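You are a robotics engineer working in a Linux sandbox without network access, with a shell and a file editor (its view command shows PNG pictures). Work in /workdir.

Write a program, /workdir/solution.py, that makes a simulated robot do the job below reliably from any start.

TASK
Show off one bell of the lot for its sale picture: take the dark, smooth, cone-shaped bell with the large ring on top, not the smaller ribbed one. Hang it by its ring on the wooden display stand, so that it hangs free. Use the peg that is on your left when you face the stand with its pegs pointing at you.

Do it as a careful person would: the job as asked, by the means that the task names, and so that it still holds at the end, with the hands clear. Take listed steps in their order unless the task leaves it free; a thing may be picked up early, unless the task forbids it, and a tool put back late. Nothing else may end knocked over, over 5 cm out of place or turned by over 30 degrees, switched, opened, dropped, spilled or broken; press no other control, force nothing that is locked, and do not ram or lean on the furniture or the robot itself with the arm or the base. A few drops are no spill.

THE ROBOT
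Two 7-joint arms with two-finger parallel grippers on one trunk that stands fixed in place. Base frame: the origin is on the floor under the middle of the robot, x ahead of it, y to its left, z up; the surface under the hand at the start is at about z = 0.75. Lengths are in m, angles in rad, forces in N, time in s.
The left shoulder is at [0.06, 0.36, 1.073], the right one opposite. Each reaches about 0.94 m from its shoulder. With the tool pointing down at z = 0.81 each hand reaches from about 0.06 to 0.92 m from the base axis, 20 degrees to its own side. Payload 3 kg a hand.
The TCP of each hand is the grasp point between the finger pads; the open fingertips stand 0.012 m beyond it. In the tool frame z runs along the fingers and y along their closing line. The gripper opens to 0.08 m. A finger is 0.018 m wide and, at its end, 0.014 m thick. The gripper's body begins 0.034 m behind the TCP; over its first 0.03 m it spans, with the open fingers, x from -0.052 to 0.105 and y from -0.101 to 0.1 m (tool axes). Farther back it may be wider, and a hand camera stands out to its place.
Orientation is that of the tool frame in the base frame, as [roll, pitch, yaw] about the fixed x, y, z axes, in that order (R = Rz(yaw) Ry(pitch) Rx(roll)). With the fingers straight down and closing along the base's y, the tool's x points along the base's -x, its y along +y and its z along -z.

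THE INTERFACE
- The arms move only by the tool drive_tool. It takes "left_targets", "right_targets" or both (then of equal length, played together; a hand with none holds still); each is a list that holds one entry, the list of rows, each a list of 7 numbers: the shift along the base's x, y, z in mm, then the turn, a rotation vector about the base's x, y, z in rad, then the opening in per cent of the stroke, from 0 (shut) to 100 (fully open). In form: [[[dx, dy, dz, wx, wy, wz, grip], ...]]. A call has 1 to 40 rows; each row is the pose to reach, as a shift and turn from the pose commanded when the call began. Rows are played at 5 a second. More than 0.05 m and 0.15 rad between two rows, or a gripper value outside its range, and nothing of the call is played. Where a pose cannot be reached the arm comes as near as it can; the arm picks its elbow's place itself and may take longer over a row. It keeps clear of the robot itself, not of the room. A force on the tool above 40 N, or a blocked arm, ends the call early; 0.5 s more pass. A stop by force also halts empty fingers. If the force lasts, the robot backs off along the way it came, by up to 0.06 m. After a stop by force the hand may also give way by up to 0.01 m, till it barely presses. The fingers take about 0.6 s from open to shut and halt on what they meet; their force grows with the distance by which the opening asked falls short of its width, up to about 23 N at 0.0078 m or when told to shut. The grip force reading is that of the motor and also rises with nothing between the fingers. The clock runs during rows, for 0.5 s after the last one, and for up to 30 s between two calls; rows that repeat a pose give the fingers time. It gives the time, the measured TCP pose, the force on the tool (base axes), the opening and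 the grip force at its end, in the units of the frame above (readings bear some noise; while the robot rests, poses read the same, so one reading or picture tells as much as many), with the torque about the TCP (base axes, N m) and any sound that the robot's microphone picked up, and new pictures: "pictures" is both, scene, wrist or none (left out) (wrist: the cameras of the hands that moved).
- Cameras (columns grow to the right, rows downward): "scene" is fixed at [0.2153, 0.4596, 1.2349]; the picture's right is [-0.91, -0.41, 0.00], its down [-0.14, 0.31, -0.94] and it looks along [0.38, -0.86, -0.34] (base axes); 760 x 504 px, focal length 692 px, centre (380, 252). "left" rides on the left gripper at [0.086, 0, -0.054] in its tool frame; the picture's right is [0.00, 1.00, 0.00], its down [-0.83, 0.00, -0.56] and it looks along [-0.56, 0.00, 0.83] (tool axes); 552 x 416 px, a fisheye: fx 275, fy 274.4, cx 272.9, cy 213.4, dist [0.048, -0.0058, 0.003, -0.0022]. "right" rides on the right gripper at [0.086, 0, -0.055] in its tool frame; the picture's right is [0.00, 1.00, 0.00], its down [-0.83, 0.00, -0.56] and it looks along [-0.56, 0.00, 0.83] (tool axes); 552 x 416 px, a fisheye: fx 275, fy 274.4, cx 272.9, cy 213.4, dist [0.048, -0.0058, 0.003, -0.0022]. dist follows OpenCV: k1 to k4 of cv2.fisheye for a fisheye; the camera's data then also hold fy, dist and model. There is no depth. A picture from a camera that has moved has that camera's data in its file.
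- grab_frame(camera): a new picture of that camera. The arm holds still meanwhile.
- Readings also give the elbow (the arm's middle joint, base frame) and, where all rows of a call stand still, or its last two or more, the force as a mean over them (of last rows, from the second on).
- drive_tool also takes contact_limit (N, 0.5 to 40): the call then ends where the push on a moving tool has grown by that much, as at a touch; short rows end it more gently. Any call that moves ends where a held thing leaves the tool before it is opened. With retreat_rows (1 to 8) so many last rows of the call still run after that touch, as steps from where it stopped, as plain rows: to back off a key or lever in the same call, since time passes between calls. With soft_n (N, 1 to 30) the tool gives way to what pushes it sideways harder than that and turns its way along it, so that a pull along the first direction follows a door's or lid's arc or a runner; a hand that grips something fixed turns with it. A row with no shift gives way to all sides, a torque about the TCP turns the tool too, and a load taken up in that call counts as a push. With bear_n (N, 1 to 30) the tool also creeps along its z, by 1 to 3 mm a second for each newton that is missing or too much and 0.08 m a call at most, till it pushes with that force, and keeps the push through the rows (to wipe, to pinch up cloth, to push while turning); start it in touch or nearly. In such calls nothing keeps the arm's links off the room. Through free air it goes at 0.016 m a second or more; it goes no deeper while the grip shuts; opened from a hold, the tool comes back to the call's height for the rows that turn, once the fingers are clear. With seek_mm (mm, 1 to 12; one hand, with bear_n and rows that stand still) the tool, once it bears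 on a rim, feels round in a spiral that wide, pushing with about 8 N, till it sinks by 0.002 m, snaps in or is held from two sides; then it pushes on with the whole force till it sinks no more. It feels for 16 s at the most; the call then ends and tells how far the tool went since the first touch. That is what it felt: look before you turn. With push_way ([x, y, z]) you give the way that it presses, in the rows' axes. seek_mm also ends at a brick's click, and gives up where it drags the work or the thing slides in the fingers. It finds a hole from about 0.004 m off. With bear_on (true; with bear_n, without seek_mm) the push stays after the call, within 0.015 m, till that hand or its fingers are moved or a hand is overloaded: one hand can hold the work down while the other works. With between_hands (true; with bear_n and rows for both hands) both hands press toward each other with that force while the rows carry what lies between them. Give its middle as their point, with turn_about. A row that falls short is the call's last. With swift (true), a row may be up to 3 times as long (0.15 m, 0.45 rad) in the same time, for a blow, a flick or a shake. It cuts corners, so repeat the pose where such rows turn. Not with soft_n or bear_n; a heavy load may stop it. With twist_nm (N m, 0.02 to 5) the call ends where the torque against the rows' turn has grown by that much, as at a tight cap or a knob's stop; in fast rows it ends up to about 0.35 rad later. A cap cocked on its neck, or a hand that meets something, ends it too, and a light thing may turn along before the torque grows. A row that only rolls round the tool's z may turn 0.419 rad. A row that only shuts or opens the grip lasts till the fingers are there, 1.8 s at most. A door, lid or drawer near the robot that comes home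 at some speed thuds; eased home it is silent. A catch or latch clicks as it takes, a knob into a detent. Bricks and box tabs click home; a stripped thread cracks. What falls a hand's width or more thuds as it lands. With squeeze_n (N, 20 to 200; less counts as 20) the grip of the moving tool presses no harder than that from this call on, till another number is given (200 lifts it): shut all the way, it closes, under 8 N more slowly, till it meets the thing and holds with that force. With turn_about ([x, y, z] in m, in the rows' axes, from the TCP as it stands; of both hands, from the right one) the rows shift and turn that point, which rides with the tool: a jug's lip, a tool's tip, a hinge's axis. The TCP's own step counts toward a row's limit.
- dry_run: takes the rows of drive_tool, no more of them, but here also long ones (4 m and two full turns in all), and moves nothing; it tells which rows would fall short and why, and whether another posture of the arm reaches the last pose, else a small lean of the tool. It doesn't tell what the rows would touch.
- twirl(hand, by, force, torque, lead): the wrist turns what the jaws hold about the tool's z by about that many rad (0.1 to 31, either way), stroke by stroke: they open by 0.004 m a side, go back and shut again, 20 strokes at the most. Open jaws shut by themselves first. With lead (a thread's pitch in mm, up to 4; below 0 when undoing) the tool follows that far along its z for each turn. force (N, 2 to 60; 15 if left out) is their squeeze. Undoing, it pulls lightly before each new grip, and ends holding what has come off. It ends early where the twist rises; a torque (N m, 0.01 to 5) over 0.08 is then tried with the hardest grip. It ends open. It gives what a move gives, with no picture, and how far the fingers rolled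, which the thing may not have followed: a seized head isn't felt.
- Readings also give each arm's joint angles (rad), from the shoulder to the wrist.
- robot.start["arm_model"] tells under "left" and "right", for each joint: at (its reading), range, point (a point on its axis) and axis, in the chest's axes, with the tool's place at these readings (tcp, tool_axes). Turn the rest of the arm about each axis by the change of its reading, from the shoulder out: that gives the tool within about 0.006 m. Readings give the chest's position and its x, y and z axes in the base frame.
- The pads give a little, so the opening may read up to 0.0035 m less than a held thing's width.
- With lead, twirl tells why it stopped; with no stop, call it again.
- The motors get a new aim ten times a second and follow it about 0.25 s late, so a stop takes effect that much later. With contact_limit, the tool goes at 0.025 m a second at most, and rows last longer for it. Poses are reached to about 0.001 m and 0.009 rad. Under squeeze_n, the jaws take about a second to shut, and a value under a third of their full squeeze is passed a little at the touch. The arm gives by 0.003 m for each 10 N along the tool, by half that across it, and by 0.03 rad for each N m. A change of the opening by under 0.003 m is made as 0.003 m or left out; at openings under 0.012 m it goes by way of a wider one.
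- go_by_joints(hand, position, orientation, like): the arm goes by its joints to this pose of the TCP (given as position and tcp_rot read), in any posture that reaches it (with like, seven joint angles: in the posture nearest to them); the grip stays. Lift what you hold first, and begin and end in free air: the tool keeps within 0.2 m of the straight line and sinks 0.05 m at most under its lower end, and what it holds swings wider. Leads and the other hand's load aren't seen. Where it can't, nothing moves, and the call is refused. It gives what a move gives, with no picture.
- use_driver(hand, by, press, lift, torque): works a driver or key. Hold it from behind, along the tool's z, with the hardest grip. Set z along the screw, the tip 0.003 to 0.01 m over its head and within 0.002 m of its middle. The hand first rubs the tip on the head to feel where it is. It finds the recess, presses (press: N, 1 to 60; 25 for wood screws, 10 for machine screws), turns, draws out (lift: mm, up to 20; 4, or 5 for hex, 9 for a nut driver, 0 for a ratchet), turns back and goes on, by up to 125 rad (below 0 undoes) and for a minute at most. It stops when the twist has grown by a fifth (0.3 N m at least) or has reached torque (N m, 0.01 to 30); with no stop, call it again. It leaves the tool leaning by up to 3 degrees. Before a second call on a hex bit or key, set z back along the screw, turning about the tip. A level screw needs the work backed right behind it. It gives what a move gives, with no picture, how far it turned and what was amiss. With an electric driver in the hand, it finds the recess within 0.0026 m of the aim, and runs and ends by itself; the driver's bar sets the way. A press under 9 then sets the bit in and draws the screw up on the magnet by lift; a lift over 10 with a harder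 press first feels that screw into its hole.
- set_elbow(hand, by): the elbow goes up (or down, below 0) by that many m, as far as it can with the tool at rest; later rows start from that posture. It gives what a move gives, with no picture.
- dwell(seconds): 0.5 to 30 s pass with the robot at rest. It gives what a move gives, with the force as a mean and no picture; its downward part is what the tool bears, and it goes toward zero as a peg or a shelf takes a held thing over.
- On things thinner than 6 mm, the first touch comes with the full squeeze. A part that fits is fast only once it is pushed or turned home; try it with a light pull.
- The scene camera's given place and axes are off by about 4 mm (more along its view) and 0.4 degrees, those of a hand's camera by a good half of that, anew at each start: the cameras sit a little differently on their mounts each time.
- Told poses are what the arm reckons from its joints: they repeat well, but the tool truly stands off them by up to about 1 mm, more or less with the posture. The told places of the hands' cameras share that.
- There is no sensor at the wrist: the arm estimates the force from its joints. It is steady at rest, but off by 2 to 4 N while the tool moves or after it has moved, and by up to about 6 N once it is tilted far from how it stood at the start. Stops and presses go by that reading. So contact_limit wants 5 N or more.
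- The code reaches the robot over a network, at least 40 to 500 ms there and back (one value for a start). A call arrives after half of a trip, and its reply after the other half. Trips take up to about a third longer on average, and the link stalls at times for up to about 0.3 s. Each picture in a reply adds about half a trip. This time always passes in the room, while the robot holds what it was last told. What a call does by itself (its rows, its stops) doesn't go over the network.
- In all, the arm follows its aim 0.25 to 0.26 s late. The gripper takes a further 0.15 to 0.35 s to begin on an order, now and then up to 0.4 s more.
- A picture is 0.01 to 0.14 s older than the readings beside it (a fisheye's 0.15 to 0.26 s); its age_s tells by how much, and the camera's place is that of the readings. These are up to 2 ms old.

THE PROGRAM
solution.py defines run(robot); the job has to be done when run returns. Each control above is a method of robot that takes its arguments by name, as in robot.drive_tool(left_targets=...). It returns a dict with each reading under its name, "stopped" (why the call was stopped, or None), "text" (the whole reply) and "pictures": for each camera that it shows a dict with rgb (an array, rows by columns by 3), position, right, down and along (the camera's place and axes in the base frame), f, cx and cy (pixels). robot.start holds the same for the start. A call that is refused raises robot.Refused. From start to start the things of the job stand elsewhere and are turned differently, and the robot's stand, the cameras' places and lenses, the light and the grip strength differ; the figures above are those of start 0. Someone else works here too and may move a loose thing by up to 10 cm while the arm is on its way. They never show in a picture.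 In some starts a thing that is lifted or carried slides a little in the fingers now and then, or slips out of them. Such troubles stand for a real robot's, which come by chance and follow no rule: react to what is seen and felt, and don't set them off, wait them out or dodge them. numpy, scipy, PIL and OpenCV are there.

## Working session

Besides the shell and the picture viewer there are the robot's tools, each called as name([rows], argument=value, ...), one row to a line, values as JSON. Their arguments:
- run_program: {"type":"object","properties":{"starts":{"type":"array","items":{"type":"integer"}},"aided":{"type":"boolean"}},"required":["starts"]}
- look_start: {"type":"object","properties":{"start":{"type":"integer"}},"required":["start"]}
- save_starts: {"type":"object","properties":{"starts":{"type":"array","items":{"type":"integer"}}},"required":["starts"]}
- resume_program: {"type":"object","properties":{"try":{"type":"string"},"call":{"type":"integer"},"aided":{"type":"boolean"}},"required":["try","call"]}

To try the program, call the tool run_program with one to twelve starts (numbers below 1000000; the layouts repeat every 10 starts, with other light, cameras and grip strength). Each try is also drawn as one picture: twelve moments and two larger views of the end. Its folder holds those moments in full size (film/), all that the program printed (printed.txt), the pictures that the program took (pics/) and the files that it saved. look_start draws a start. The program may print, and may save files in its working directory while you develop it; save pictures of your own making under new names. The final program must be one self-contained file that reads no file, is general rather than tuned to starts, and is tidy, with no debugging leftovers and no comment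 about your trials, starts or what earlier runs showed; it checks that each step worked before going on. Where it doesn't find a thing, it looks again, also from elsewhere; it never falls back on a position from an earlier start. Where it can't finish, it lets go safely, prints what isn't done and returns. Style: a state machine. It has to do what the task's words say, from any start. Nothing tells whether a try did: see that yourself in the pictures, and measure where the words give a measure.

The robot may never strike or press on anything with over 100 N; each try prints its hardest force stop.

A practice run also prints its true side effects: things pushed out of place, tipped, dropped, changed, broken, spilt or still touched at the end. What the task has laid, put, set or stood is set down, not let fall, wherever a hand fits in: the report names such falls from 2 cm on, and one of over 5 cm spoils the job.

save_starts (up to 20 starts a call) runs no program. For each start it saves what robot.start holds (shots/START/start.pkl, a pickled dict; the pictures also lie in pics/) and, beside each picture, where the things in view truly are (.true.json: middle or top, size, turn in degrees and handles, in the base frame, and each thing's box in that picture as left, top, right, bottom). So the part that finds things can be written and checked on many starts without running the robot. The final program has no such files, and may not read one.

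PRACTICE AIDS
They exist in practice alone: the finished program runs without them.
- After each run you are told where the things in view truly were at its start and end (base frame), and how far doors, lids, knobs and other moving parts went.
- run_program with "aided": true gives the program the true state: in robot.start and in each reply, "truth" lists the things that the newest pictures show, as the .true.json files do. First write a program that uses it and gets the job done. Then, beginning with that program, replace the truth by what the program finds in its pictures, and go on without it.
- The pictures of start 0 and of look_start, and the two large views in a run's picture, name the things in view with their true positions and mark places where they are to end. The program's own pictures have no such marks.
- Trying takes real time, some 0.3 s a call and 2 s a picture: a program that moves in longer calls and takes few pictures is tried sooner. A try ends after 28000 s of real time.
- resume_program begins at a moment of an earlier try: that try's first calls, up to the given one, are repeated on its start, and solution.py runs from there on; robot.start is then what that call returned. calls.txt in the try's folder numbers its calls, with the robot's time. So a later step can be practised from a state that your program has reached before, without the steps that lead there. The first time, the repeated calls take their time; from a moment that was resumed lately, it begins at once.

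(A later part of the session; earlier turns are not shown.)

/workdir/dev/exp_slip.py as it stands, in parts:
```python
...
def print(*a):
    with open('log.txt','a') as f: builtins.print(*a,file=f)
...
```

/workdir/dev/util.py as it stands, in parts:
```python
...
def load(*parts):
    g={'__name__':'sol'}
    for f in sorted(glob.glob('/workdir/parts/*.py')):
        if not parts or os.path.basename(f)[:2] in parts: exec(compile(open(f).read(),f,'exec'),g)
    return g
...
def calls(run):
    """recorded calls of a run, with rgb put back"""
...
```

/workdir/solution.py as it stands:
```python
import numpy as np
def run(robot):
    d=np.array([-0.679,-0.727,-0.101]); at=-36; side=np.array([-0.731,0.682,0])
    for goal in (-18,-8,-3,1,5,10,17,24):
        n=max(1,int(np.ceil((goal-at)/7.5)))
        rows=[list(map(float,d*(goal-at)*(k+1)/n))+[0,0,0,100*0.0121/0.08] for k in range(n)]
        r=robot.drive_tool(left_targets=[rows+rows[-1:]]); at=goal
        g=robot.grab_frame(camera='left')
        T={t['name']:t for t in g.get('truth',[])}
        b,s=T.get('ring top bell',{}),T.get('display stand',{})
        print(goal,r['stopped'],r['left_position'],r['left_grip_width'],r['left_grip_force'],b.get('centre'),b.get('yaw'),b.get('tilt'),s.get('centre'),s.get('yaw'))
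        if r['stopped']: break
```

```bash
cd /workdir && cat > /tmp/c1.py <<'E'
import pickle,glob,re,numpy as np
from scipy.spatial.transform import Rotation as Ro
H=[]
for d in sorted(glob.glob('/workdir/runs/02[3-7]_start*'))+sorted(glob.glob('/workdir/runs/03[03]_start*')):
    L=open(d+'/log.txt').read()
    m=re.findall(r'\[(\d+)\] check_hold good=True ring \[(.*?)\].*?axis \[(.*?)\] hole \[(.*?)\].*peg (\S+) \[(.*?)\]',L)
    m=[x for x in m if 5<float(x[4])<15]
    if not m: continue
    n=int(m[-1][0]); C=pickle.load(open(d+'/calls.pkl','rb'))
    T={t['name']:t for t in C[n][2].get('truth',[]) or []}
    b=T.get('ring top bell'); tr=''
    if b:
        tr='true ring z-peg %.1f tilt %s'%(1000*(b['centre'][2]+0.0159*np.cos(np.radians(b['tilt']))-(0.9422-0.101*float(m[-1][4])/1000)),b['tilt'])
    h=re.findall(r'hanging_bell .*miss \[(.*?)\]',L)
    hz=float(h[-1].split()[2]) if h else np.nan; H.append(hz)
    print(d.split('/')[-1],'ring',m[-1][1],'hole',m[-1][3],'miss',m[-1][5],tr,'hang',hz)
print(np.nanmedian(H))
E
python /tmp/c1.py | tr -s ' '; sed -n 84,145p parts/20_shapes.py
```

```text
023_start13 ring 1. -0.8 -4.9 hole 1. -0.01 0.08 miss 0.3 -0. -0.5 true ring z-peg -1.3 tilt 1 hang -1.4
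024_start17 ring 1.7 -0. -4.6 hole 0.99 -0.12 0.01 miss 0.4 -0. -0.5 true ring z-peg -2.5 tilt 0 hang -1.6
025_start22 ring 1.7 0. -4.7 hole 0.99 -0.11 -0.07 miss -0.4 -0. -0.2 true ring z-peg -1.3 tilt 1 hang -2.1
025_start30 ring 1.3 -0.6 -4.9 hole 1. -0.01 -0. miss -0.3 0. 0.4 true ring z-peg -0.4 tilt 1 hang -2.3
025_start32 ring 0.9 0.2 -4.8 hole -0.99 0.04 0.16 miss -0.3 0.1 1. true ring z-peg -0.3 tilt 1 hang -2.3
025_start34 ring 3.3 0.4 -1.1 hole 0.89 0.19 0.41 miss -0.2 0.1 1. true ring z-peg -1.9 tilt 13 hang -2.3
025_start35 ring 1.6 0.4 -5.3 hole -0.98 -0.02 -0.17 miss -0.3 -0. -0.1 true ring z-peg -1.4 tilt 1 hang -2.3
025_start37 ring 0.8 0.5 -2.2 hole 0.99 0.03 0.16 miss 0.6 0.1 1.3 true ring z-peg 1.2 tilt 11 hang -1.6
025_start38 ring 1.3 0.6 -3.9 hole 0.98 -0.09 0.17 miss -0.1 0.1 1.2 true ring z-peg -0.4 tilt 1 hang -1.9
025_start39 ring 1.3 0.3 3.1 hole -1. 0.05 -0.04 miss -1.2 0. 0.1 true ring z-peg -0.4 tilt 1 hang -2.6
025_start43 ring 1. -0.4 1.5 hole 0.89 -0.17 0.42 miss -0.2 0.1 0.8 true ring z-peg -1.8 tilt 12 hang -3.1
026_start46 ring 2. 0.3 -4. hole -1. 0.05 -0.03 miss 0.1 0. 0.2 true ring z-peg -1.4 tilt 0 hang -1.7
026_start51 ring 1.1 -0.3 -3.6 hole -0.87 -0.28 -0.4 miss -0.6 0. 0.1 true ring z-peg -1.7 tilt 13 hang -1.2
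026_start53 ring 1.9 -0.5 -3.1 hole -0.99 0.11 -0.01 miss -0.2 0.1 1. true ring z-peg -0.5 tilt 0 hang -1.2
026_start54 ring 2.4 0.3 0.7 hole 0.89 0.16 0.42 miss -0.3 0.1 1.2 true ring z-peg -1.7 tilt 12 hang -1.4
026_start57 ring -0. -0.5 -2.4 hole 0.97 -0.22 -0.08 miss -0.5 -0. -0.3 true ring z-peg -1.3 tilt 1 hang -1.6
026_start61 ring 3.1 0.8 -5.4 hole -0.9 -0.1 -0.42 miss 0.7 0.1 0.9 true ring z-peg -1.8 tilt 12 hang -1.4
027_start44 ring 2. 0.4 -4.3 hole 1. -0.02 -0.06 miss 0.6 -0. -0.4 true ring z-peg -1.4 tilt 1 hang -1.4
030_start106 ring 1. -0.2 -2.1 hole 1. 0.05 0.03 miss 0.1 0. 0.5 true ring z-peg -0.4 tilt 3 hang -2.3
033_start110 ring -1.4 0.1 2.5 hole 0.91 -0.12 0.4 miss 0.2 0. 0.4 hang -4.5
033_start111 ring 2.7 0.3 -3.9 hole 0.91 0.06 0.4 miss 0.2 0. 0.3 hang -2.0
033_start112 ring 0.9 -0.5 -1.8 hole -0.99 0.01 0.15 miss 0. 0.1 0.5 hang -1.8
033_start113 ring 0.1 0.4 0.1 hole 0.82 -0.34 -0.47 miss 0.5 0. 0.4 hang -2.1
033_start114 ring 0.9 0.9 0.5 hole 0.9 0.15 0.42 miss -0.4 0.2 2.2 hang -2.1
033_start115 ring 0.2 0.2 -2.8 hole -0.98 -0.06 -0.16 miss -0.4 0.1 0.8 hang -1.9
033_start116 ring 0.6 0.1 -2.9 hole 1. -0. 0.01 miss 0.1 0. 0.3 hang -1.7
033_start117 ring -1. -0.5 -1.7 hole 0.99 0.02 0.14 miss 0.2 0.1 1. hang -1.3
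033_start118 ring 1.6 -1. -3.6 hole 1. -0.05 0.01 miss -0.4 -0. -0.3 hang -1.7
033_start119 ring 1.2 0.5 2.1 hole -0.98 0.18 0.08 miss -1. 0. 0.2 hang -1.2
-1.8

class Stand(Shape):
    """Origin under the middle of the base, x along the bar; the pegs point along -y."""

    BASE, POST, BAR = range(3)
    BOXES = np.array([[[-0.080, -0.050, 0.000], [0.080, 0.050, 0.017]],
                      [[-0.008, 0.023, 0.017], [0.008, 0.037, 0.178]],
                      [[-0.080, 0.023, 0.178], [0.080, 0.037, 0.198]]])
    BEVEL = 0.0028
    # Who faces the pegs looks along +y, and so has -x on the left.
    PEG_ROOT = np.array([-0.050, 0.0230, 0.1872])
    PEG_TIP = np.array([-0.050, -0.0263, 0.1922])
    PEG_RADIUS = 0.0011
    PEG_BOXES = np.array([[[x - 0.002, -0.027, 0.185], [x + 0.002, 0.023, 0.194]] for x in (-0.05, 0.05)])
    SOLIDS = np.vstack([BOXES, PEG_BOXES])

    def __init__(self):
        patches = []
        arc = np.linspace(0, math.pi / 2, 5)[:, None, None]
        for part, (low, high) in enumerate(self.BOXES):
            middle, half = (low + high) / 2, (high - low) / 2 - self.BEVEL
            for k, si, sj in itertools.product(range(3), (-1, 1), (-1, 1)):
                along, a, b = np.roll(np.eye(3), -k, axis=0)
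                steps = np.linspace(-1, 1, int(half[k] / 0.002) + 2)[:, None] * half[k] * along
                normals = np.cos(arc) * si * a + np.sin(arc) * sj * b
                patches.append((part, middle + half * (si * a + sj * b) + steps + self.BEVEL * normals, normals))
        super().__init__(patches, 0.004)

    def blocks(self, eye, targets):
        """Which lines of sight from eye through the targets meet the stand."""
        return rays_hit_boxes(eye, targets - eye, self.BOXES + [[0.001], [-0.001]])

    def peg_point(self, depth):
        """The point of the left peg's axis at that depth from its tip toward the bar."""
        return self.PEG_TIP + np.multiply.outer(depth, unit(self.PEG_ROOT - self.PEG_TIP))


BELL = Bell()
STAND = Stand()


def finger_boxes(width):
    """Both fingers as boxes in the tool frame."""
    boxes = []
    for half_x, inner, outer, low, high in ((FINGER_HALF_WIDTH, 0.0, 0.015, -0.008, FINGERTIP),
                                            (0.010, 0.006, 0.021, -0.020, -0.008),
                                            (0.011, 0.002, 0.027, -0.034, -0.020)):
        for side in (-1, 1):
            y = sorted([side * (width / 2 + inner), side * (width / 2 + outer)])
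            boxes.append([[-half_x, y[0], low], [half_x, y[1], high]])
    return np.array(boxes)


PALM_BOXES = np.array([[[-0.018, -0.101, -0.056], [0.018, 0.101, -0.034]],
                       [[-0.027, -0.103, -0.102], [0.027, 0.103, -0.056]]])
FITTING_BOXES = np.array([[[-0.052, -0.017, -0.092], [-0.027, 0.017, -0.049]],     # box on the back
                          [[0.027, -0.007, -0.092], [0.072, 0.007, -0.064]],       # camera strut
                          [[0.072, -0.014, -0.082], [0.109, 0.014, -0.044]],       # camera
                          [[-0.045, -0.045, -0.160], [0.045, 0.045, -0.102]],      # flange
                          [[0.000, -0.030, -0.140], [0.065, 0.030, -0.102]]])
```

```bash
cd /workdir && ls && wc -l parts/*.py && cat build.sh && cat parts/80_job.py
```

```text
build.sh
dev
parts
pics
runs
shots
solution.py
start0
tools_truth.py
   99 parts/10_head.py
  145 parts/20_shapes.py
  172 parts/30_view.py
  168 parts/40_find.py
  108 parts/50_map.py
  249 parts/60_arm.py
  484 parts/70_plan.py
  488 parts/80_job.py
 1913 total
#!/bin/sh
# build.sh [extra dev files...]: parts (+ extras) -> solution.py
cd /workdir && cat parts/*.py "$@" > solution.py && python -m py_compile solution.py && rm -rf __pycache__ && wc -l solution.py
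# ------------------------------------------------------------ state machine

class State(Enum):
    SURVEY = auto()      # find the stand
    SEARCH = auto()      # find the bell
    PLAN = auto()        # choose how to take it
    GRASP = auto()
    CARRY = auto()       # to the front of the peg
    THREAD = auto()
    RELEASE = auto()
    VERIFY = auto()      # see that it hangs
    SET_DOWN = auto()    # on a clear spot, to take it again in a better way
    RECOVER = auto()     # after a slip or a stop
    DONE = auto()
    GIVE_UP = auto()


class Job:
    """Each state is a method that does one step, checks it and names the next state."""

    MOST_STEPS = 250
    MOST_SETBACKS = 5    # in a row, without the bell having been lifted
    SURE = 0.70          # scores of fits: enough to know a thing by, and to follow a known one
    PLAUSIBLE = 0.45
    GLIMPSED = 0.28
    # Tool poses for overviews by the left arm, as x, y, z and yaw; the right arm mirrors them.
    OVERVIEWS = (
        [(0.36, 0.42, 1.12, 0.1), (0.36, 0.08, 1.12, -0.2), (0.64, -0.02, 1.06, -0.2), (0.70, 0.34, 1.06, -0.3)],
        [(0.62, 0.45, 1.06, -1.4), (0.74, 0.12, 1.06, 1.2), (0.50, 0.00, 1.08, -1.3), (0.42, 0.25, 1.08, -2.6)])

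    def __init__(self, robot):
        self.robot = robot
        readings = dict(robot.start)
        self.arms = [Arm(robot, side, readings) for side in ("left", "right")]
        self.views = []          # those that the map is carved from
        self.fresh = []          # those taken since the bell last moved
        self.stand = None        # where these two were last seen
        self.bell = None
        self.stand_found = False
        self.planner = None
        self.grasp = None
        self.held = None         # the bell's pose in the tool frame
        self.hang = None
        self.way_out = None      # a pose from which the hand can rise, while it is close among things
        self.shunned = []
        self.setbacks = 0
        self.trouble = "the attempts ran out"

    def run(self):
        steps = {State.SURVEY: self.survey, State.SEARCH: self.search, State.PLAN: self.plan,
                 State.GRASP: self.take, State.CARRY: self.carry, State.THREAD: self.thread,
                 State.RELEASE: self.release, State.VERIFY: self.verify, State.SET_DOWN: self.set_down,
                 State.RECOVER: self.recover}
        state = State.SURVEY
        for _ in range(self.MOST_STEPS):
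            if state in (State.DONE, State.GIVE_UP):
                break
            try:
                state = steps[state]()
            except Dropped:
                state = State.RECOVER
            except (Blocked, self.robot.Refused) as stop:
                state = self.setback(str(stop), State.RECOVER)
        self.finish(state is State.DONE)

    def setback(self, trouble, state):
        """Note what went wrong, and go on with state unless too much has."""
        self.trouble = trouble
        self.setbacks += 1
        return state if self.setbacks < self.MOST_SETBACKS else State.GIVE_UP

    # ---- getting about

    def travel(self, goal):
        """Take the working hand to goal, over whatever is on the table."""
        arm, path = self.arm, None
        if self.planner is not None:
            if self.planner.under_stand(arm.pose, hand_points(arm.opening, self.held)):
                self.withdraw()
            path = self.planner.route(arm, goal, self.held)
            if path is None:
                arm.raise_elbow()
                path = self.planner.route(arm, goal, self.held)
        if path is not None:
            self.way_out = None
            arm.follow(path)
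        elif self.held is None and goal.p[2] >= FREE_Z:    # up there, no map is needed
            if arm.pose.p[2] < FREE_Z - 0.01:
                arm.move(Pose([*arm.pose.p[:2], FREE_Z], arm.pose.R))
            arm.move(goal)
        else:
            raise Blocked("there is no clear way for the arm")

    def straighten(self):
        """Give the empty working arm the elbow-up posture that the plans count on."""
        if self.arm.twisted:
            self.travel(self.arm.rest)
            self.arm.untwist()
        self.arm.raise_elbow()

    def make_way(self, pose):
        """Before a short move among things, see that the arm's links will stay clear of them."""
        path = line(self.arm.pose, pose, 0.02)
        if not self.planner.can_follow(self.arm, path, 0.025):
            self.arm.raise_elbow()
            if not self.planner.can_follow(self.arm, path, 0.003):
                raise Blocked("the arm would touch something")

    def withdraw(self):
        if self.way_out is not None:
            way_out, self.way_out = self.way_out, None
            self.arm.move(way_out, 0.015)

    def use(self, arm):
        """Make arm the working one, with the other at rest and its own camera calibrated."""
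        if arm is not self.arm:
            self.travel(self.arm.rest)
            self.arm = arm
        if self.stand_found and not arm.calibrated:
            self.calibrate()

    def look_from(self, poses):
        """Take a picture from each of the poses that can be got to."""
        views = []
        self.straighten()
        for pose in itertools.compress(poses, self.arm.solve(poses)[1]):
            if self.planner is None or self.planner.route(self.arm, pose) is not None:
                self.travel(pose)
                views.append(self.arm.look())
        self.views = self.views[-24:] + views
        self.fresh = self.fresh[-8:] + views
        return views

    def overview(self, number):
        sign = self.arm.sign
        self.look_from([Pose([x, sign * y, z], tool_axes(sign * yaw)) for x, y, z, yaw in self.OVERVIEWS[number]])

    def look_round(self, point, height, turns, back=0.0):
        """Look down at point from several sides, from height or as much higher as the things there need."""
        arm, poses = self.arm, []
        for yaw in arm.bearing(point) + np.array(turns):
            place = np.r_[point[:2], height] - back * turn(yaw * Z) @ X
            place += (np.clip(arm.span(place), 0.37, 0.775) - arm.span(place)) * turn(arm.bearing(place) * Z) @ X
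            pose = Pose(place, tool_axes(yaw))
            if self.planner is not None:
                pose.p[2] = max(height, self.planner.hover_height(arm, pose))
            poses.append(pose)
        return self.look_from(poses)

    def look_from_above(self, point):
        """Look straight down from both sides of point, with the hand leaning outward under its camera."""
        bearing = self.arm.bearing(point)
        out, side = turn(bearing * Z).T[:2]
        axes = tool_axes(bearing + math.pi, -0.6 * side)
        self.look_from([Pose(np.r_[point[:2], 1.0] - 0.03 * out + way * side, axes) for way in (-0.1, 0.1)])

    def look_from_low(self, point):
        self.look_round(point, TABLE_Z + 0.13, (2.4, 0.8, -0.8, -2.4), back=0.05)

    def remap(self, bell=None):
        self.planner = Planner(self.arms, TableMap(self.views, self.stand, bell))

    # ---- the stand

    def calibrate(self):
        """Fit the stand, and with it the mount of the working hand's camera."""
        earlier = [view for view in self.fresh if view.mount is self.arm.mount]
        views = self.look_round(self.stand.p, FREE_Z, (-1.3, 0, 1.3), back=0.06)
        rough = find_stand(views)
        if rough is not None:
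            before = self.arm.mount.copy()
            level = Pose([*rough.pose.p[:2], TABLE_Z], turn(math.atan2(rough.pose.R[1, 0], rough.pose.R[0, 0]) * Z))
            fit = fit_pose(STAND, level, views + earlier, [0.01, 0.01, 0.0004, 0.001, 0.001, 0.1], (12, 8, 5, 3, 2, 2),
                           calibrate=not self.arm.calibrated)
            if stand_support(fit) > self.SURE and peg_support(fit.pose, views) > self.PLAUSIBLE:
                self.stand, self.stand_found, self.arm.calibrated = fit.pose, True, True
                self.remap()
                return
            self.arm.mount[:] = before
        self.stand_found = False
        raise Blocked("the stand with its pegs could not be made out")

    def survey(self):
        for arm in self.arms:
            self.arm = arm
            self.travel(arm.rest)
        self.arm, self.planner, self.fresh = self.arms[0], None, []
        for number, arm in itertools.product(range(len(self.OVERVIEWS)), self.arms[::-1 if self.setbacks % 2 else 1]):
            self.use(arm)
            self.overview(number)
            fit = find_stand(self.fresh)
            if fit is not None and stand_support(fit) > self.PLAUSIBLE:
                self.stand = fit.pose
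                self.calibrate()
                return State.SEARCH
        return self.setback("the display stand was not found", State.SURVEY)

    def stand_in(self, view):
        """The stand as this view from nearby shows it, or None if it is not where it was."""
        def hidden(_, points):
            bell = view.tool @ self.held
            return BELL.blocks(bell.local(view.camera.p), bell.local(points))

        fit = fit_pose(STAND, self.stand, [view], [0.003, 0.003, 0.001, 0.003, 0.003, 0.02], (8, 5, 3, 2),
                       hidden if self.held is not None else None)
        return fit.pose if stand_support(fit) > self.PLAUSIBLE else None

    # ---- the bell

    def inspect(self, spot):
        """Look closely at what may be the bell, with the arm that is better placed. Gives its pose, or None."""
        self.use(min(self.arms, key=lambda arm: arm.effort(spot) - 0.15 * (arm is self.arm)))
        views = self.look_round(spot, TABLE_Z + 0.15, (1.5, 0, -1.5))
        if len(views) < 3:
            views += self.look_round(spot, TABLE_Z + 0.15, (2.5, -2.5))
        spot = np.r_[spot[:2], floor_under(spot, self.stand)]
        fit = bell_at(spot, views, self.stand)
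        if fit is None or not is_dark(fit.pose.apply(BELL.BODY_MIDDLE), views):
            return None
        if bell_score(fit) < 0.85 and len(views) >= 3:
            fit = max(fit, propped_bell_at(spot, views, self.stand), key=bell_score)
        # Seen from the side the cone will do, for the ring may lie on something dark.
        sure = bell_score(fit) > self.SURE or not is_upright(fit.pose) and fit.support[BELL.CONE] > 0.78
        return fit.pose.shifted(max(0, TABLE_Z - fit.pose.p[2]) * Z) if sure else None

    def candidates(self, least):
        """Places within reach that may hold the bell; better matches and those near its last place first."""
        rated = []
        for spot in dark_spots(self.fresh, self.planner.table):
            fit = bell_at(spot, self.fresh, self.stand) if min(arm.span(spot) for arm in self.arms) < 0.93 else None
            if fit is not None:
                nearness = 0 if self.bell is None else ramp(np.linalg.norm((spot - self.bell.p)[:2]), 0.25, 0.08)
                rated.append((bell_score(fit) + 0.2 * nearness, fit.pose.apply(BELL.BODY_MIDDLE)))
        return [spot for merit, spot in sorted(rated, key=lambda entry: -entry[0]) if merit > least]

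    def search_rounds(self):
        """Look from ever more places; after each look, tell how good a match is worth a closer one."""
        if not self.fresh and self.bell is not None:
            self.look_round(self.bell.p, FREE_Z, (1.0, -1.0), back=0.05)
        yield 0.72
        arms = sorted(self.arms, key=lambda arm: arm is not self.arm)
        for number, least in enumerate((0.62, self.PLAUSIBLE)):
            for arm in arms:
                self.use(arm)
                self.overview(number)
                yield least

    def search(self):
        if not self.stand_found:
            return State.SURVEY
        others = []
        for least in self.search_rounds():
            spots = [spot for spot in self.candidates(least)
                     if all(np.linalg.norm(spot - other) > 0.012 for other in others)]
            for spot in spots[:3]:
                bell = self.inspect(spot)
                if bell is not None:
                    self.bell = bell
                    return State.PLAN
                others.append(spot)
            if self.hanging_bell(self.fresh) is not None:
                return State.VERIFY
        self.fresh = []
        return self.setback("the bell with the large ring was not found", State.SEARCH)

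    def plan(self):
        """Choose a grasp. Where there seems to be little room, more views show how much there truly is."""
        for easy, more_views in ((2.0, self.look_from_above), (3.5, self.look_from_low), (np.inf, None)):
            self.remap(self.bell)
            self.grasp = self.planner.grasp(self.bell, self.shunned)
            if more_views is None or self.grasp is not None and self.grasp.cost < easy:
                break
            more_views(self.bell.p)
        if self.grasp is not None:
            return State.GRASP
        self.fresh = []
        return self.setback("the hand cannot get at the bell", State.SEARCH)

    def bell_in_hand(self, view):
        """The held bell's pose in the tool frame, allowing for a slide or a twist in the fingers; or None."""
        bell, tool = view.tool @ self.held, view.tool
        guesses = [bell.turned(swing * tool.R[:, 1], tool.p).shifted(-slide * Z)
                   for slide in (0, 0.004, 0.008) for swing in (0, -0.25, 0.25)]
        if self.grasp.grip is Grip.RIM:
            guesses += [bell.turned(twist * tool.R[:, 2], tool.p) for twist in (-0.5, -0.25, 0.25, 0.5)]
        best = None
        for guess in guesses:
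            fit = fit_pose(BELL, guess, [view], [0.003] * 3 + [0.15] * 3, (9, 6, 4, 3, 2))
            best = max(best or fit, fit, key=held_score)
            if held_score(best) > 0.9:
                break
        return tool.inverse() @ best.pose if held_score(best) > self.PLAUSIBLE else None

    def check_hold(self):
        """Measure how the bell sits in the fingers. Gives the view, and whether the hold is good."""
        view, grip = self.arm.look(), self.grasp.grip
        held = self.bell_in_hand(view)
        if held is None and judge(BELL, view.tool @ self.held, [view]).seen[BELL.CONE] < 30:
            held = self.held    # the fingers hide it, so their width alone tells
        if held is not None:
            self.held = held
        return view, held is not None and grip.least < self.arm.width < grip.most

    def take(self):
        """Come down in steps, following the bell in the pictures, then grip it and check the hold."""
        _, arm, grip, move, _ = self.grasp
        self.use(arm)
        arm.opening = grip.opening
        self.straighten()
        self.travel(move.entry)
        self.fresh = []
        self.shunned.append(move.tool)
        self.make_way(move.tool)
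        self.way_out = move.entry
        bell, tool, way = self.bell, move.tool, move.entry.p - move.tool.p
        for distance in (np.linalg.norm(way), 0.03, 0.012, 0.0):
            arm.move(tool.shifted(distance * unit(way)), 0.01, contact_limit=10)
            fit = fit_pose(BELL, bell, [arm.look()], [0.002, 0.002, 0.0005, 0.02, 0.02, 0.08], (8, 5, 3, 2),
                           behind_stand(self.stand))
            shift = fit.pose.apply(BELL.BODY_MIDDLE) - self.bell.apply(BELL.BODY_MIDDLE)
            if held_score(fit) < self.GLIMPSED or np.linalg.norm(shift) > 0.005:
                self.withdraw()
                return self.setback("the bell was not where it had been seen", State.SEARCH)
            if held_score(fit) > self.PLAUSIBLE:
                bell, tool = fit.pose, move.tool.shifted(shift * [1, 1, 0])
        arm.close_fingers()
        self.held = arm.pose.inverse() @ bell
        self.held.p[1] -= self.held.apply(BELL.RIM_MIDDLE if grip is Grip.RIM else BELL.RING_MIDDLE)[1]
        if grip is not Grip.RIM and arm.width < Grip.RING_EDGES.least:
            self.held = face_on(self.held)
            self.grasp = self.grasp._replace(grip=Grip.RING_FACES, goal=Goal.STAND)
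        if not (arm.gripping and self.check_hold()[1]):
            self.let_go(grip.opening)
            self.withdraw()
            return self.setback("the fingers did not get a good hold of the bell", State.SEARCH)
        arm.holding = True
        self.shunned.pop()
        self.setbacks = 0
        return State.CARRY if self.grasp.goal is Goal.HANG else State.SET_DOWN

    def set_down(self):
        arm, grip = self.arm, self.grasp.grip
        goals = [Goal.LIE] if self.grasp.goal is Goal.LIE else [Goal.STAND, Goal.LIE]
        for _ in range(3):
            moves = (self.planner.set_down(arm, self.held, grip, arm.pose, goal) for goal in goals)
            move = next(filter(None, moves), None)
            if move is None:
                raise Blocked("there is no clear spot to set the bell down on")
            planned = self.held
            self.travel(move.tool.shifted(0.016 * unit(move.entry.p - move.tool.p)))
            self.check_hold()
            if np.linalg.norm(self.held.apply(BELL.BODY_MIDDLE) - planned.apply(BELL.BODY_MIDDLE)) < 0.002:
                break
        self.make_way(move.tool)
        self.way_out = move.entry
        with contextlib.suppress(Blocked):    # a touch on the table ends the way down
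            arm.move(move.tool, 0.005, contact_limit=7)
        self.let_go(grip.opening)
        self.withdraw()
        return State.SEARCH

    def let_go(self, opening):
        if self.held is not None:
            self.bell, self.held, self.fresh = self.arm.pose @ self.held, None, []
        self.arm.set_fingers(opening)

    # ---- the peg

    def peg_miss(self, bell):
        """The depth of the bell's ring along the peg, and how far the ring's middle is off the peg's axis."""
        along = unit(STAND.PEG_ROOT - STAND.PEG_TIP)
        ring = self.stand.local(bell.apply(BELL.RING_MIDDLE)) - STAND.PEG_TIP
        return ring @ along, ring - (ring @ along) * along

    def carry(self):
        for _ in range(4):
            self.hang = self.planner.hang(self.arm, self.held)
            if self.hang is None:
                break
            planned = self.held
            self.travel(self.hang.entry)
            view, good = self.check_hold()
            stand = self.stand_in(view)
            if stand is None:
                self.calibrate()
                continue
            self.stand = stand
            if not good:
                break
            if np.abs(self.held.R - planned.R).max() < 0.2:
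                return State.THREAD
        return self.setback("the ring could not be lined up with the peg", State.SET_DOWN)

    def thread(self):
        """Put the ring over the peg's tip, see that it is on, then slide it along and lower it."""
        arm = self.arm
        aimed, over_tip, seated = (at_peg(self.stand, self.hang.tool.R, self.held, depth)
                                   for depth in (-0.018, 0.010, PEG_SEAT))
        self.make_way(seated)
        self.way_out = arm.pose
        arm.follow(polyline([arm.pose, aimed, over_tip], 0.0075))
        view, good = self.check_hold()
        stand, miss = self.stand_in(view), self.peg_miss(arm.pose @ self.held)[1]
        if not good or stand is None or np.linalg.norm(stand.p - self.stand.p) > 0.004 or np.linalg.norm(miss) > 0.0042:
            self.withdraw()
            return self.setback("the peg did not go through the ring", State.CARRY)
        seated = at_peg(self.stand, self.hang.tool.R, self.held, PEG_SEAT)
        self.way_out = arm.pose.shifted(0.055 * Z)
        arm.follow(polyline([arm.pose, seated, seated.shifted((0.001 - RING_PLAY) * Z)], 0.005))
        return State.RELEASE

    def release(self):
        self.way_out = self.arm.pose.shifted(0.055 * Z)
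        self.let_go(0.022)
        self.arm.set_fingers(Grip.RING_EDGES.opening)
        self.withdraw()
        return State.VERIFY

    def hanging_bell(self, views):
        """The Fit of a bell that hangs by its ring on the left peg in these views, or None."""
        hidden = behind_stand(self.stand)
        views = views_of(self.stand.apply(STAND.peg_point(PEG_SEAT) - 0.025 * Z), views, hidden, 3)
        if not views:
            return None
        start = self.stand.apply(STAND.PEG_TIP) - RING_PLAY * Z - BELL.RING_MIDDLE
        poses = [Pose(start, self.stand.R @ turn((math.pi / 2 + swing) * Z)) for swing in (0, -0.5, 0.5)]
        shifts = (STAND.peg_point(np.arange(0, 0.047, 0.002)) - STAND.PEG_TIP) @ self.stand.R.T
        fit = max((fit_pose(BELL, pose, views, [0.002] * 3 + [0.1, 0.1, 0.3], (5, 3, 2), hidden)
                   for pose in match_outline(poses, shifts, views)), key=held_score)
        depth, miss = self.peg_miss(fit.pose)
        on_peg = depth > 0.001 and np.linalg.norm(miss + RING_PLAY * Z) < 0.004 and is_upright(fit.pose)
        return fit if on_peg and held_score(fit) > 0.55 else None

    def verify(self):
        self.arm.wait(2.0)
        if self.hanging_bell([self.arm.look()]) is not None:
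            return State.DONE
        self.calibrate()
        peg = self.stand.apply(STAND.peg_point(PEG_SEAT))
        front = wrap(math.atan2(self.stand.R[1, 1], self.stand.R[0, 1]) - self.arm.bearing(peg))
        views = self.look_round(peg, peg[2] + 0.06, front + np.array([-0.9, 0, 0.9]))
        return State.DONE if self.hanging_bell(views) is not None else State.SEARCH

    # ---- when things go wrong

    def recover(self):
        arm = self.arm
        arm.wait(1.0)
        if self.held is not None and arm.gripping:
            arm.holding = True
            self.withdraw()
            self.check_hold()
            return State.SET_DOWN
        at_the_peg = self.held is not None and np.linalg.norm(self.peg_miss(arm.pose @ self.held)[1]) < 0.01
        self.let_go(min(STROKE, arm.width + 0.01))
        self.withdraw()
        arm.opening = max(arm.opening, Grip.RING_EDGES.opening)
        self.fresh = []
        return State.VERIFY if at_the_peg else State.SEARCH

    def lower_and_let_go(self):
        """Leave the held bell on whatever is under it."""
        start = self.arm.pose
        points = start.apply(hand_points(self.arm.opening, self.held))
        gap = self.planner.table.above(points, 0, everything=True).min()
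        with contextlib.suppress(Blocked):
            self.arm.move(start.shifted(-max(0, gap) * Z), 0.01, contact_limit=7)
        self.let_go(self.grasp.grip.opening)
        self.arm.move(start, 0.015)

    def finish(self, done):
        """Leave the hand empty and clear of everything, and tell how it went."""
        mishaps = Blocked, Dropped, self.robot.Refused
        with contextlib.suppress(*mishaps):
            self.withdraw()
        for put_away in (self.set_down, self.lower_and_let_go):
            if self.held is not None:
                with contextlib.suppress(*mishaps):
                    put_away()
        with contextlib.suppress(*mishaps):
            self.travel(self.arm.rest)
        print("The bell hangs by its ring on the left peg." if done
              else f"Not done: the bell does not hang on the left peg, because {self.trouble}.")


def run(robot):
    Job(robot).run()
```

```bash
cd /workdir && cat parts/10_head.py parts/60_arm.py
```

```text
"""Hang the ring-top bell by its ring on the left peg of the display stand.

The hand cameras fit outline models of the bell and the stand, and carve a
height map of everything else. The ring is pinched edge to edge, which leaves
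its hole free, and is threaded onto the peg. A bell that lies on its side is
first taken by its rim and stood up. Lengths are in m, angles in rad.
"""
import contextlib
import functools
import itertools
import math
from collections import namedtuple
from enum import Enum, auto

import cv2
import numpy as np
from scipy import ndimage
from scipy.interpolate import PchipInterpolator
from scipy.spatial.transform import Rotation

TABLE_Z = 0.75
FREE_Z = 1.04                         # a tool at this height clears all that is on the table
WORK_LO = np.array([0.14, -0.90])     # the part of the table that is mapped
WORK_HI = np.array([1.24, 0.90])
STROKE = 0.08                         # the gripper's full opening
FINGERTIP = 0.012                     # how far the fingertips stand beyond the TCP
FINGER_HALF_WIDTH = 0.009
LEAST_HELD_WIDTH = 0.0012
X, Y, Z = np.eye(3)


# ---------------------------------------------------------------- geometry

def unit(v):
    return v / (np.linalg.norm(v, axis=-1, keepdims=True) + 1e-12)


def turn(vector):
    """The rotation matrix of a rotation vector, or those of an array of them."""
    vector = np.asarray(vector, float)
    if vector.ndim == 1:
        return cv2.Rodrigues(vector)[0]
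    return Rotation.from_rotvec(vector.reshape(-1, 3)).as_matrix().reshape(*vector.shape, 3)


def turn_vector(matrix):
    return Rotation.from_matrix(matrix).as_rotvec()


def angle_between(a, b):
    return math.acos(float(np.clip(unit(a) @ unit(b), -1, 1)))


class Pose:
    """A rigid placement: origin p, and axes in the columns of R."""

    def __init__(self, p=(0, 0, 0), R=np.eye(3)):
        self.p = np.array(p, float)
        self.R = np.array(R, float)

    def __matmul__(self, other):
        return Pose(self.apply(other.p), self.R @ other.R)

    def apply(self, points):
        return points @ self.R.T + self.p

    def local(self, points):
        return (points - self.p) @ self.R

    def inverse(self):
        return Pose(-self.p @ self.R, self.R.T)

    def shifted(self, shift):
        return Pose(self.p + shift, self.R)

    def turned(self, vector, about):
        R = turn(vector)
        return Pose(about + R @ (self.p - about), R @ self.R)


def rays_hit_boxes(eye, rays, boxes, length=np.inf):
    """Which rays from eye pass through any of the boxes (low and high corner) within length."""
    inverse = 1 / np.where(np.abs(rays) < 1e-9, 1e-9, rays)
    hit = np.zeros(rays.shape[:-1], bool)
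    for low, high in boxes:
        a, b = (low - eye) * inverse, (high - eye) * inverse
        hit |= np.maximum(np.minimum(a, b).max(-1), 0) < np.minimum(np.maximum(a, b).min(-1), length)
    return hit


def distance_to_boxes(points, boxes):
    """Signed distance from each point to the nearest box."""
    best = np.full(points.shape[:-1], np.inf)
    for low, high in boxes:
        d = np.maximum(low - points, points - high)
        best = np.minimum(best, np.linalg.norm(np.maximum(d, 0), axis=-1) + np.minimum(d.max(-1), 0))
    return best


# -------------------------------------------------------------------- arms

TURN_STEP = 0.11    # from row to row


class Blocked(Exception):
    """A move met something or fell short."""


class Dropped(Exception):
    """The bell left the fingers."""


def tool_axes(yaw, lean=(0, 0, 0)):
    """Fingers down and camera toward the robot, then turned by yaw and by the level vector lean."""
    return turn(lean) @ turn(np.multiply.outer(yaw, Z)) @ np.diag([-1.0, 1.0, -1.0])


def yaw_and_lean(R):
    lean = unit(np.cross(R[:, 2], Z)) * angle_between(R[:, 2], -Z)
    back = turn(-lean) @ -R[:, 0]
    return math.atan2(back[1], back[0]), lean


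def wrap(angle, middle=0.0):
    return (angle - middle + math.pi) % (2 * math.pi) - math.pi + middle


def line(a, b, step, spin=0.0):
    """Poses from a (left out) to b; of the ways to turn, the one whose yaw is nearest to spin."""
    (yaw_a, lean_a), (yaw_b, lean_b) = yaw_and_lean(a.R), yaw_and_lean(b.R)
    spin = wrap(yaw_b - yaw_a, spin)
    swing = math.hypot(spin, np.linalg.norm(lean_b - lean_a))
    count = max(1, math.ceil(max(np.linalg.norm(b.p - a.p) / step, swing / TURN_STEP)))
    return [Pose(a.p + t * (b.p - a.p), tool_axes(yaw_a + t * spin, lean_a + t * (lean_b - lean_a)))
            for t in np.arange(1, count + 1) / count]


def polyline(corners, step):
    return [pose for a, b in zip(corners, corners[1:]) for pose in line(a, b, step)]


def places_and_frames(poses):
    return np.array([pose.p for pose in poses]), np.array([pose.R for pose in poses])


def rows_between(path, step):
    """How many rows each piece of the path needs."""
    places, frames = places_and_frames(path)
    turns = np.linalg.norm(turn_vector(frames[1:] @ frames[:-1].transpose(0, 2, 1)), axis=1)
    return np.maximum(np.linalg.norm(np.diff(places, axis=0), axis=1) / step, turns / TURN_STEP)


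def respaced(path, step):
    """Poses along a path (its start left out) that lie up to a row apart and cut none of its corners."""
    path = path[:1] + polyline(path, step / 3)
    kept, first = [], 0
    for last in range(2, len(path)):
        chord = unit(path[last].p - path[first].p)
        bulge = max(np.linalg.norm(np.cross(pose.p - path[first].p, chord)) for pose in path[first:last])
        if bulge > 0.003 or rows_between([path[first], path[last]], step)[0] > 1.2:
            first = last - 1
            kept.append(path[first])
    return kept + path[-1:]


class Arm:
    """One arm: its kinematics, its moves and its hand camera."""

    STRETCHED_ELBOW = 0.47
    SHOULDER_RANGE = 2.4    # beyond it, the arm swings its elbow out to spare the shoulder's joints
    LINK_RADIUS = 0.055
    # The forearm bows inward near the wrist: distances back from the wrist, and inward.
    FOREARM = [(0, 0), (0, 0.075), (0.05, 0.065), (0.10, 0.055), (0.15, 0.04), (0.19, 0.02), (0.22, 0), (0.27, 0),
               (0.32, 0), (0.38, 0)]

    def __init__(self, robot, side, readings):
        self.robot, self.side, self.readings = robot, side, readings
        self.sign = 1 if side == "left" else -1
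        model = readings["arm_model"][side]
        chest = Pose(readings["chest position"], np.transpose(readings["chest axes"]))
        self.zero = np.array(model["at"])
        self.zero_tool = self.pose
        self.pivots = chest.apply(np.array(model["point"]))
        self.axes = unit(np.array(model["axis"]) @ chest.R.T)
        self.low, self.high = np.transpose(model["range"])
        self.low[3] = self.STRETCHED_ELBOW
        self.shoulder = self.pivots[0]
        self.rest = Pose([0.36, 0.45 * self.sign, 1.12], tool_axes(0))
        self.mount = np.zeros(6)
        self.calibrated = False
        self.opening = STROKE
        self.holding = False

    @property
    def pose(self):
        angles = self.readings[self.side + "_tcp_rot"]
        return Pose(self.readings[self.side + "_position"], Rotation.from_euler("xyz", angles).as_matrix())

    @property
    def joints(self):
        return np.array(self.readings[self.side + "_joint angles"])

    @property
    def width(self):
        return self.readings[self.side + "_grip_width"]

    @property
    def gripping(self):
        return self.width > LEAST_HELD_WIDTH and self.readings[self.side + "_grip_force"] > 4

    @property
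    def twisted(self):
        """Whether the upper arm has rolled so far that the elbow no longer stays up."""
        return abs(self.joints[2]) > 1.3

    def span(self, points):
        """Level distance from the shoulder."""
        return np.linalg.norm(points[..., :2] - self.shoulder[:2], axis=-1)

    def effort(self, point):
        """A cost for working at a point that is far from the shoulder or very near it."""
        return ramp(self.span(point), 0.6, 1.0) + ramp(self.span(point), 0.42, 0.32)

    def bearing(self, point):
        return math.atan2(point[1] - self.shoulder[1], point[0] - self.shoulder[0])

    def chain(self, joints):
        """For rows of joint angles: the joints' pivots and axes, and the tool's place and axes."""
        R, p = np.tile(np.eye(3), (len(joints), 1, 1)), np.zeros((len(joints), 3))
        pivots, axes = [], []
        for pivot, axis, angles in zip(self.pivots, self.axes, (joints - self.zero).T):
            pivots.append(R @ pivot + p)
            axes.append(R @ axis)
            R = R @ Rotation.from_rotvec(np.outer(angles, axis)).as_matrix()
            p = pivots[-1] - R @ pivot
        return np.stack(pivots, 1), np.stack(axes, 1), R @ self.zero_tool.p + p, R @ self.zero_tool.R

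    def solve(self, poses):
        """Elbow-up joint angles for the poses, and which of them are reached with room to spare."""
        bearings = np.array([self.bearing(t.p - 0.2 * t.R[:, 2]) for t in poses])
        yaws = np.array([yaw_and_lean(t.R)[0] for t in poses])
        joints = np.tile([0.0, 0.4, 0.0, 1.6, 0.0, 1.14, 0.0], (len(poses), 1))
        joints[:, 0] = -self.sign * bearings
        joints[:, 6] = wrap(self.sign * (yaws - bearings), (self.low[6] + self.high[6]) / 2)
        joints, miss = self.descend(joints, *places_and_frames(poses), 18)
        return joints, (miss < 0.001) & (self.overrun(joints, 0.12) == 0)

    def descend(self, joints, places, frames, rounds):
        """Take the tool to the places and frames by the least turns of the joints. Tells how far it stays off."""
        most = np.maximum(self.SHOULDER_RANGE, np.abs(joints[:, :3]))
        for count in itertools.count():
            pivots, axes, p, R = self.chain(joints)
            error = np.c_[places - p, 0.3 * turn_vector(frames @ R.transpose(0, 2, 1))]
            if count == rounds or np.abs(error).max() < 0.0005:
                return joints, np.abs(error).max(1)
            rates = np.concatenate([np.cross(axes, p[:, None] - pivots), 0.3 * axes], axis=2)
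            step = rates @ np.linalg.solve(rates.transpose(0, 2, 1) @ rates + 1e-4 * np.eye(6), error[..., None])
            joints = joints + step[..., 0] / np.maximum(1, np.abs(step).max(1) / 0.4)
            joints[:, :3] = np.clip(joints[:, :3], -most, most)

    def overrun(self, joints, reserve):
        """By how much the joints come nearer to the ends of their ranges than reserve."""
        return np.abs(joints - np.clip(joints, self.low + reserve, self.high - reserve)).sum(-1)

    def predict(self, places, frames, rounds, reserve):
        """The joint angles along each of some paths from where the arm is, and how far each path overtaxes it."""
        path, strain = [np.tile(self.joints, (len(places), 1))], 0
        for k in range(places.shape[1]):
            joints, miss = self.descend(path[-1], places[:, k], frames[:, k], rounds)
            strain = strain + 30 * np.maximum(0, miss - 0.002) + self.overrun(joints, reserve)
            path.append(joints)
        return np.stack(path[1:], 1), strain

    def spin_to(self, pose):
        """About how far the hand yaws on its way to pose if its wrist stays within its range."""
        roll = self.solve([pose])[0][0, 6] - self.joints[6]
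        return self.sign * roll + self.bearing(pose.p) - self.bearing(self.pose.p)

    def links(self, joints):
        """Middles of balls of LINK_RADIUS that fill the elbow, the forearm and the wrist."""
        pivots, axes, _, frames = self.chain(joints)
        elbow, wrist, last = pivots[:, 3], pivots[:, 5], pivots[:, 6]
        corner = last + frames[:, :, 2] * ((wrist - last) * frames[:, :, 2]).sum(1, keepdims=True)
        forearm = [wrist + self.sign * (back * axes[:, 4] - inward * axes[:, 5]) for back, inward in self.FOREARM]
        ends = [elbow - 0.05 * axes[:, 3], elbow + 0.05 * axes[:, 3], corner, (corner + wrist) / 2]
        return np.stack(forearm + ends, 1)

    def play(self, rows, **options):
        rows = [[float(v) for v in row] + [100 * self.opening / STROKE] for row in rows]
        reply = self.robot.drive_tool(**{self.side + "_targets": [rows]}, **options)
        self.readings.update(reply)
        if self.holding and (not self.gripping or "left the tool" in (reply["stopped"] or "")):
            self.holding = False
            raise Dropped("the bell slipped out of the fingers")
        if reply["stopped"]:
            raise Blocked(reply["stopped"])

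    def follow(self, poses, **options):
        """Drive the tool through closely spaced poses."""
        while poses:
            start, rows = self.pose, []
            for pose in poses[:36]:
                rows.append(np.r_[1000 * (pose.p - start.p), turn_vector(pose.R @ start.R.T)])
                if np.linalg.norm(rows[-1][3:]) > 1.6:
                    break
            self.play(rows + rows[-1:], **options)
            goal, poses = poses[len(rows) - 1], poses[len(rows):]
            askew = np.linalg.norm(turn_vector(goal.R @ self.pose.R.T))
            if np.linalg.norm(goal.p - self.pose.p) > 0.005 or askew > 0.025:
                raise Blocked("the arm fell short of its aim")

    def move(self, pose, step=0.04, **options):
        """Drive the tool straight to pose."""
        near = np.linalg.norm(turn_vector(pose.R @ self.pose.R.T)) < 0.2
        self.follow(line(self.pose, pose, step, 0.0 if near else self.spin_to(pose)), **options)

    def set_fingers(self, opening):
        self.opening = opening
        self.holding = False
        self.play(np.zeros((6, 6)), squeeze_n=20)

    def close_fingers(self):
        """Grip, then aim the jaws only a little under the width, so that they can't flick a slipping thing away."""
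        self.set_fingers(0.0)
        if self.width > 0.013:
            self.opening = max(0.0121, self.width - 0.0035)

    def raise_elbow(self):
        """Bring the elbow back up where it has swung out to a side."""
        joints, reached = self.solve([self.pose])
        upright, actual = self.chain(np.vstack([joints, self.joints]))[0][:, 3]
        if reached[0] and np.linalg.norm(upright - actual) > 0.03:
            self.readings.update(self.robot.set_elbow(hand=self.side, by=0.15))

    def untwist(self):
        """In free air, swing the arm back into the elbow-up posture."""
        self.readings.update(self.robot.go_by_joints(
            hand=self.side, position=self.readings[self.side + "_position"],
            orientation=self.readings[self.side + "_tcp_rot"], like=self.solve([self.pose])[0][0].tolist()))

    def wait(self, seconds):
        self.readings.update(self.robot.dwell(seconds=seconds))

    def look(self):
        picture = self.robot.grab_frame(camera=self.side)["pictures"][self.side]
        return View(picture, self.mount, self.pose, self.width)
```

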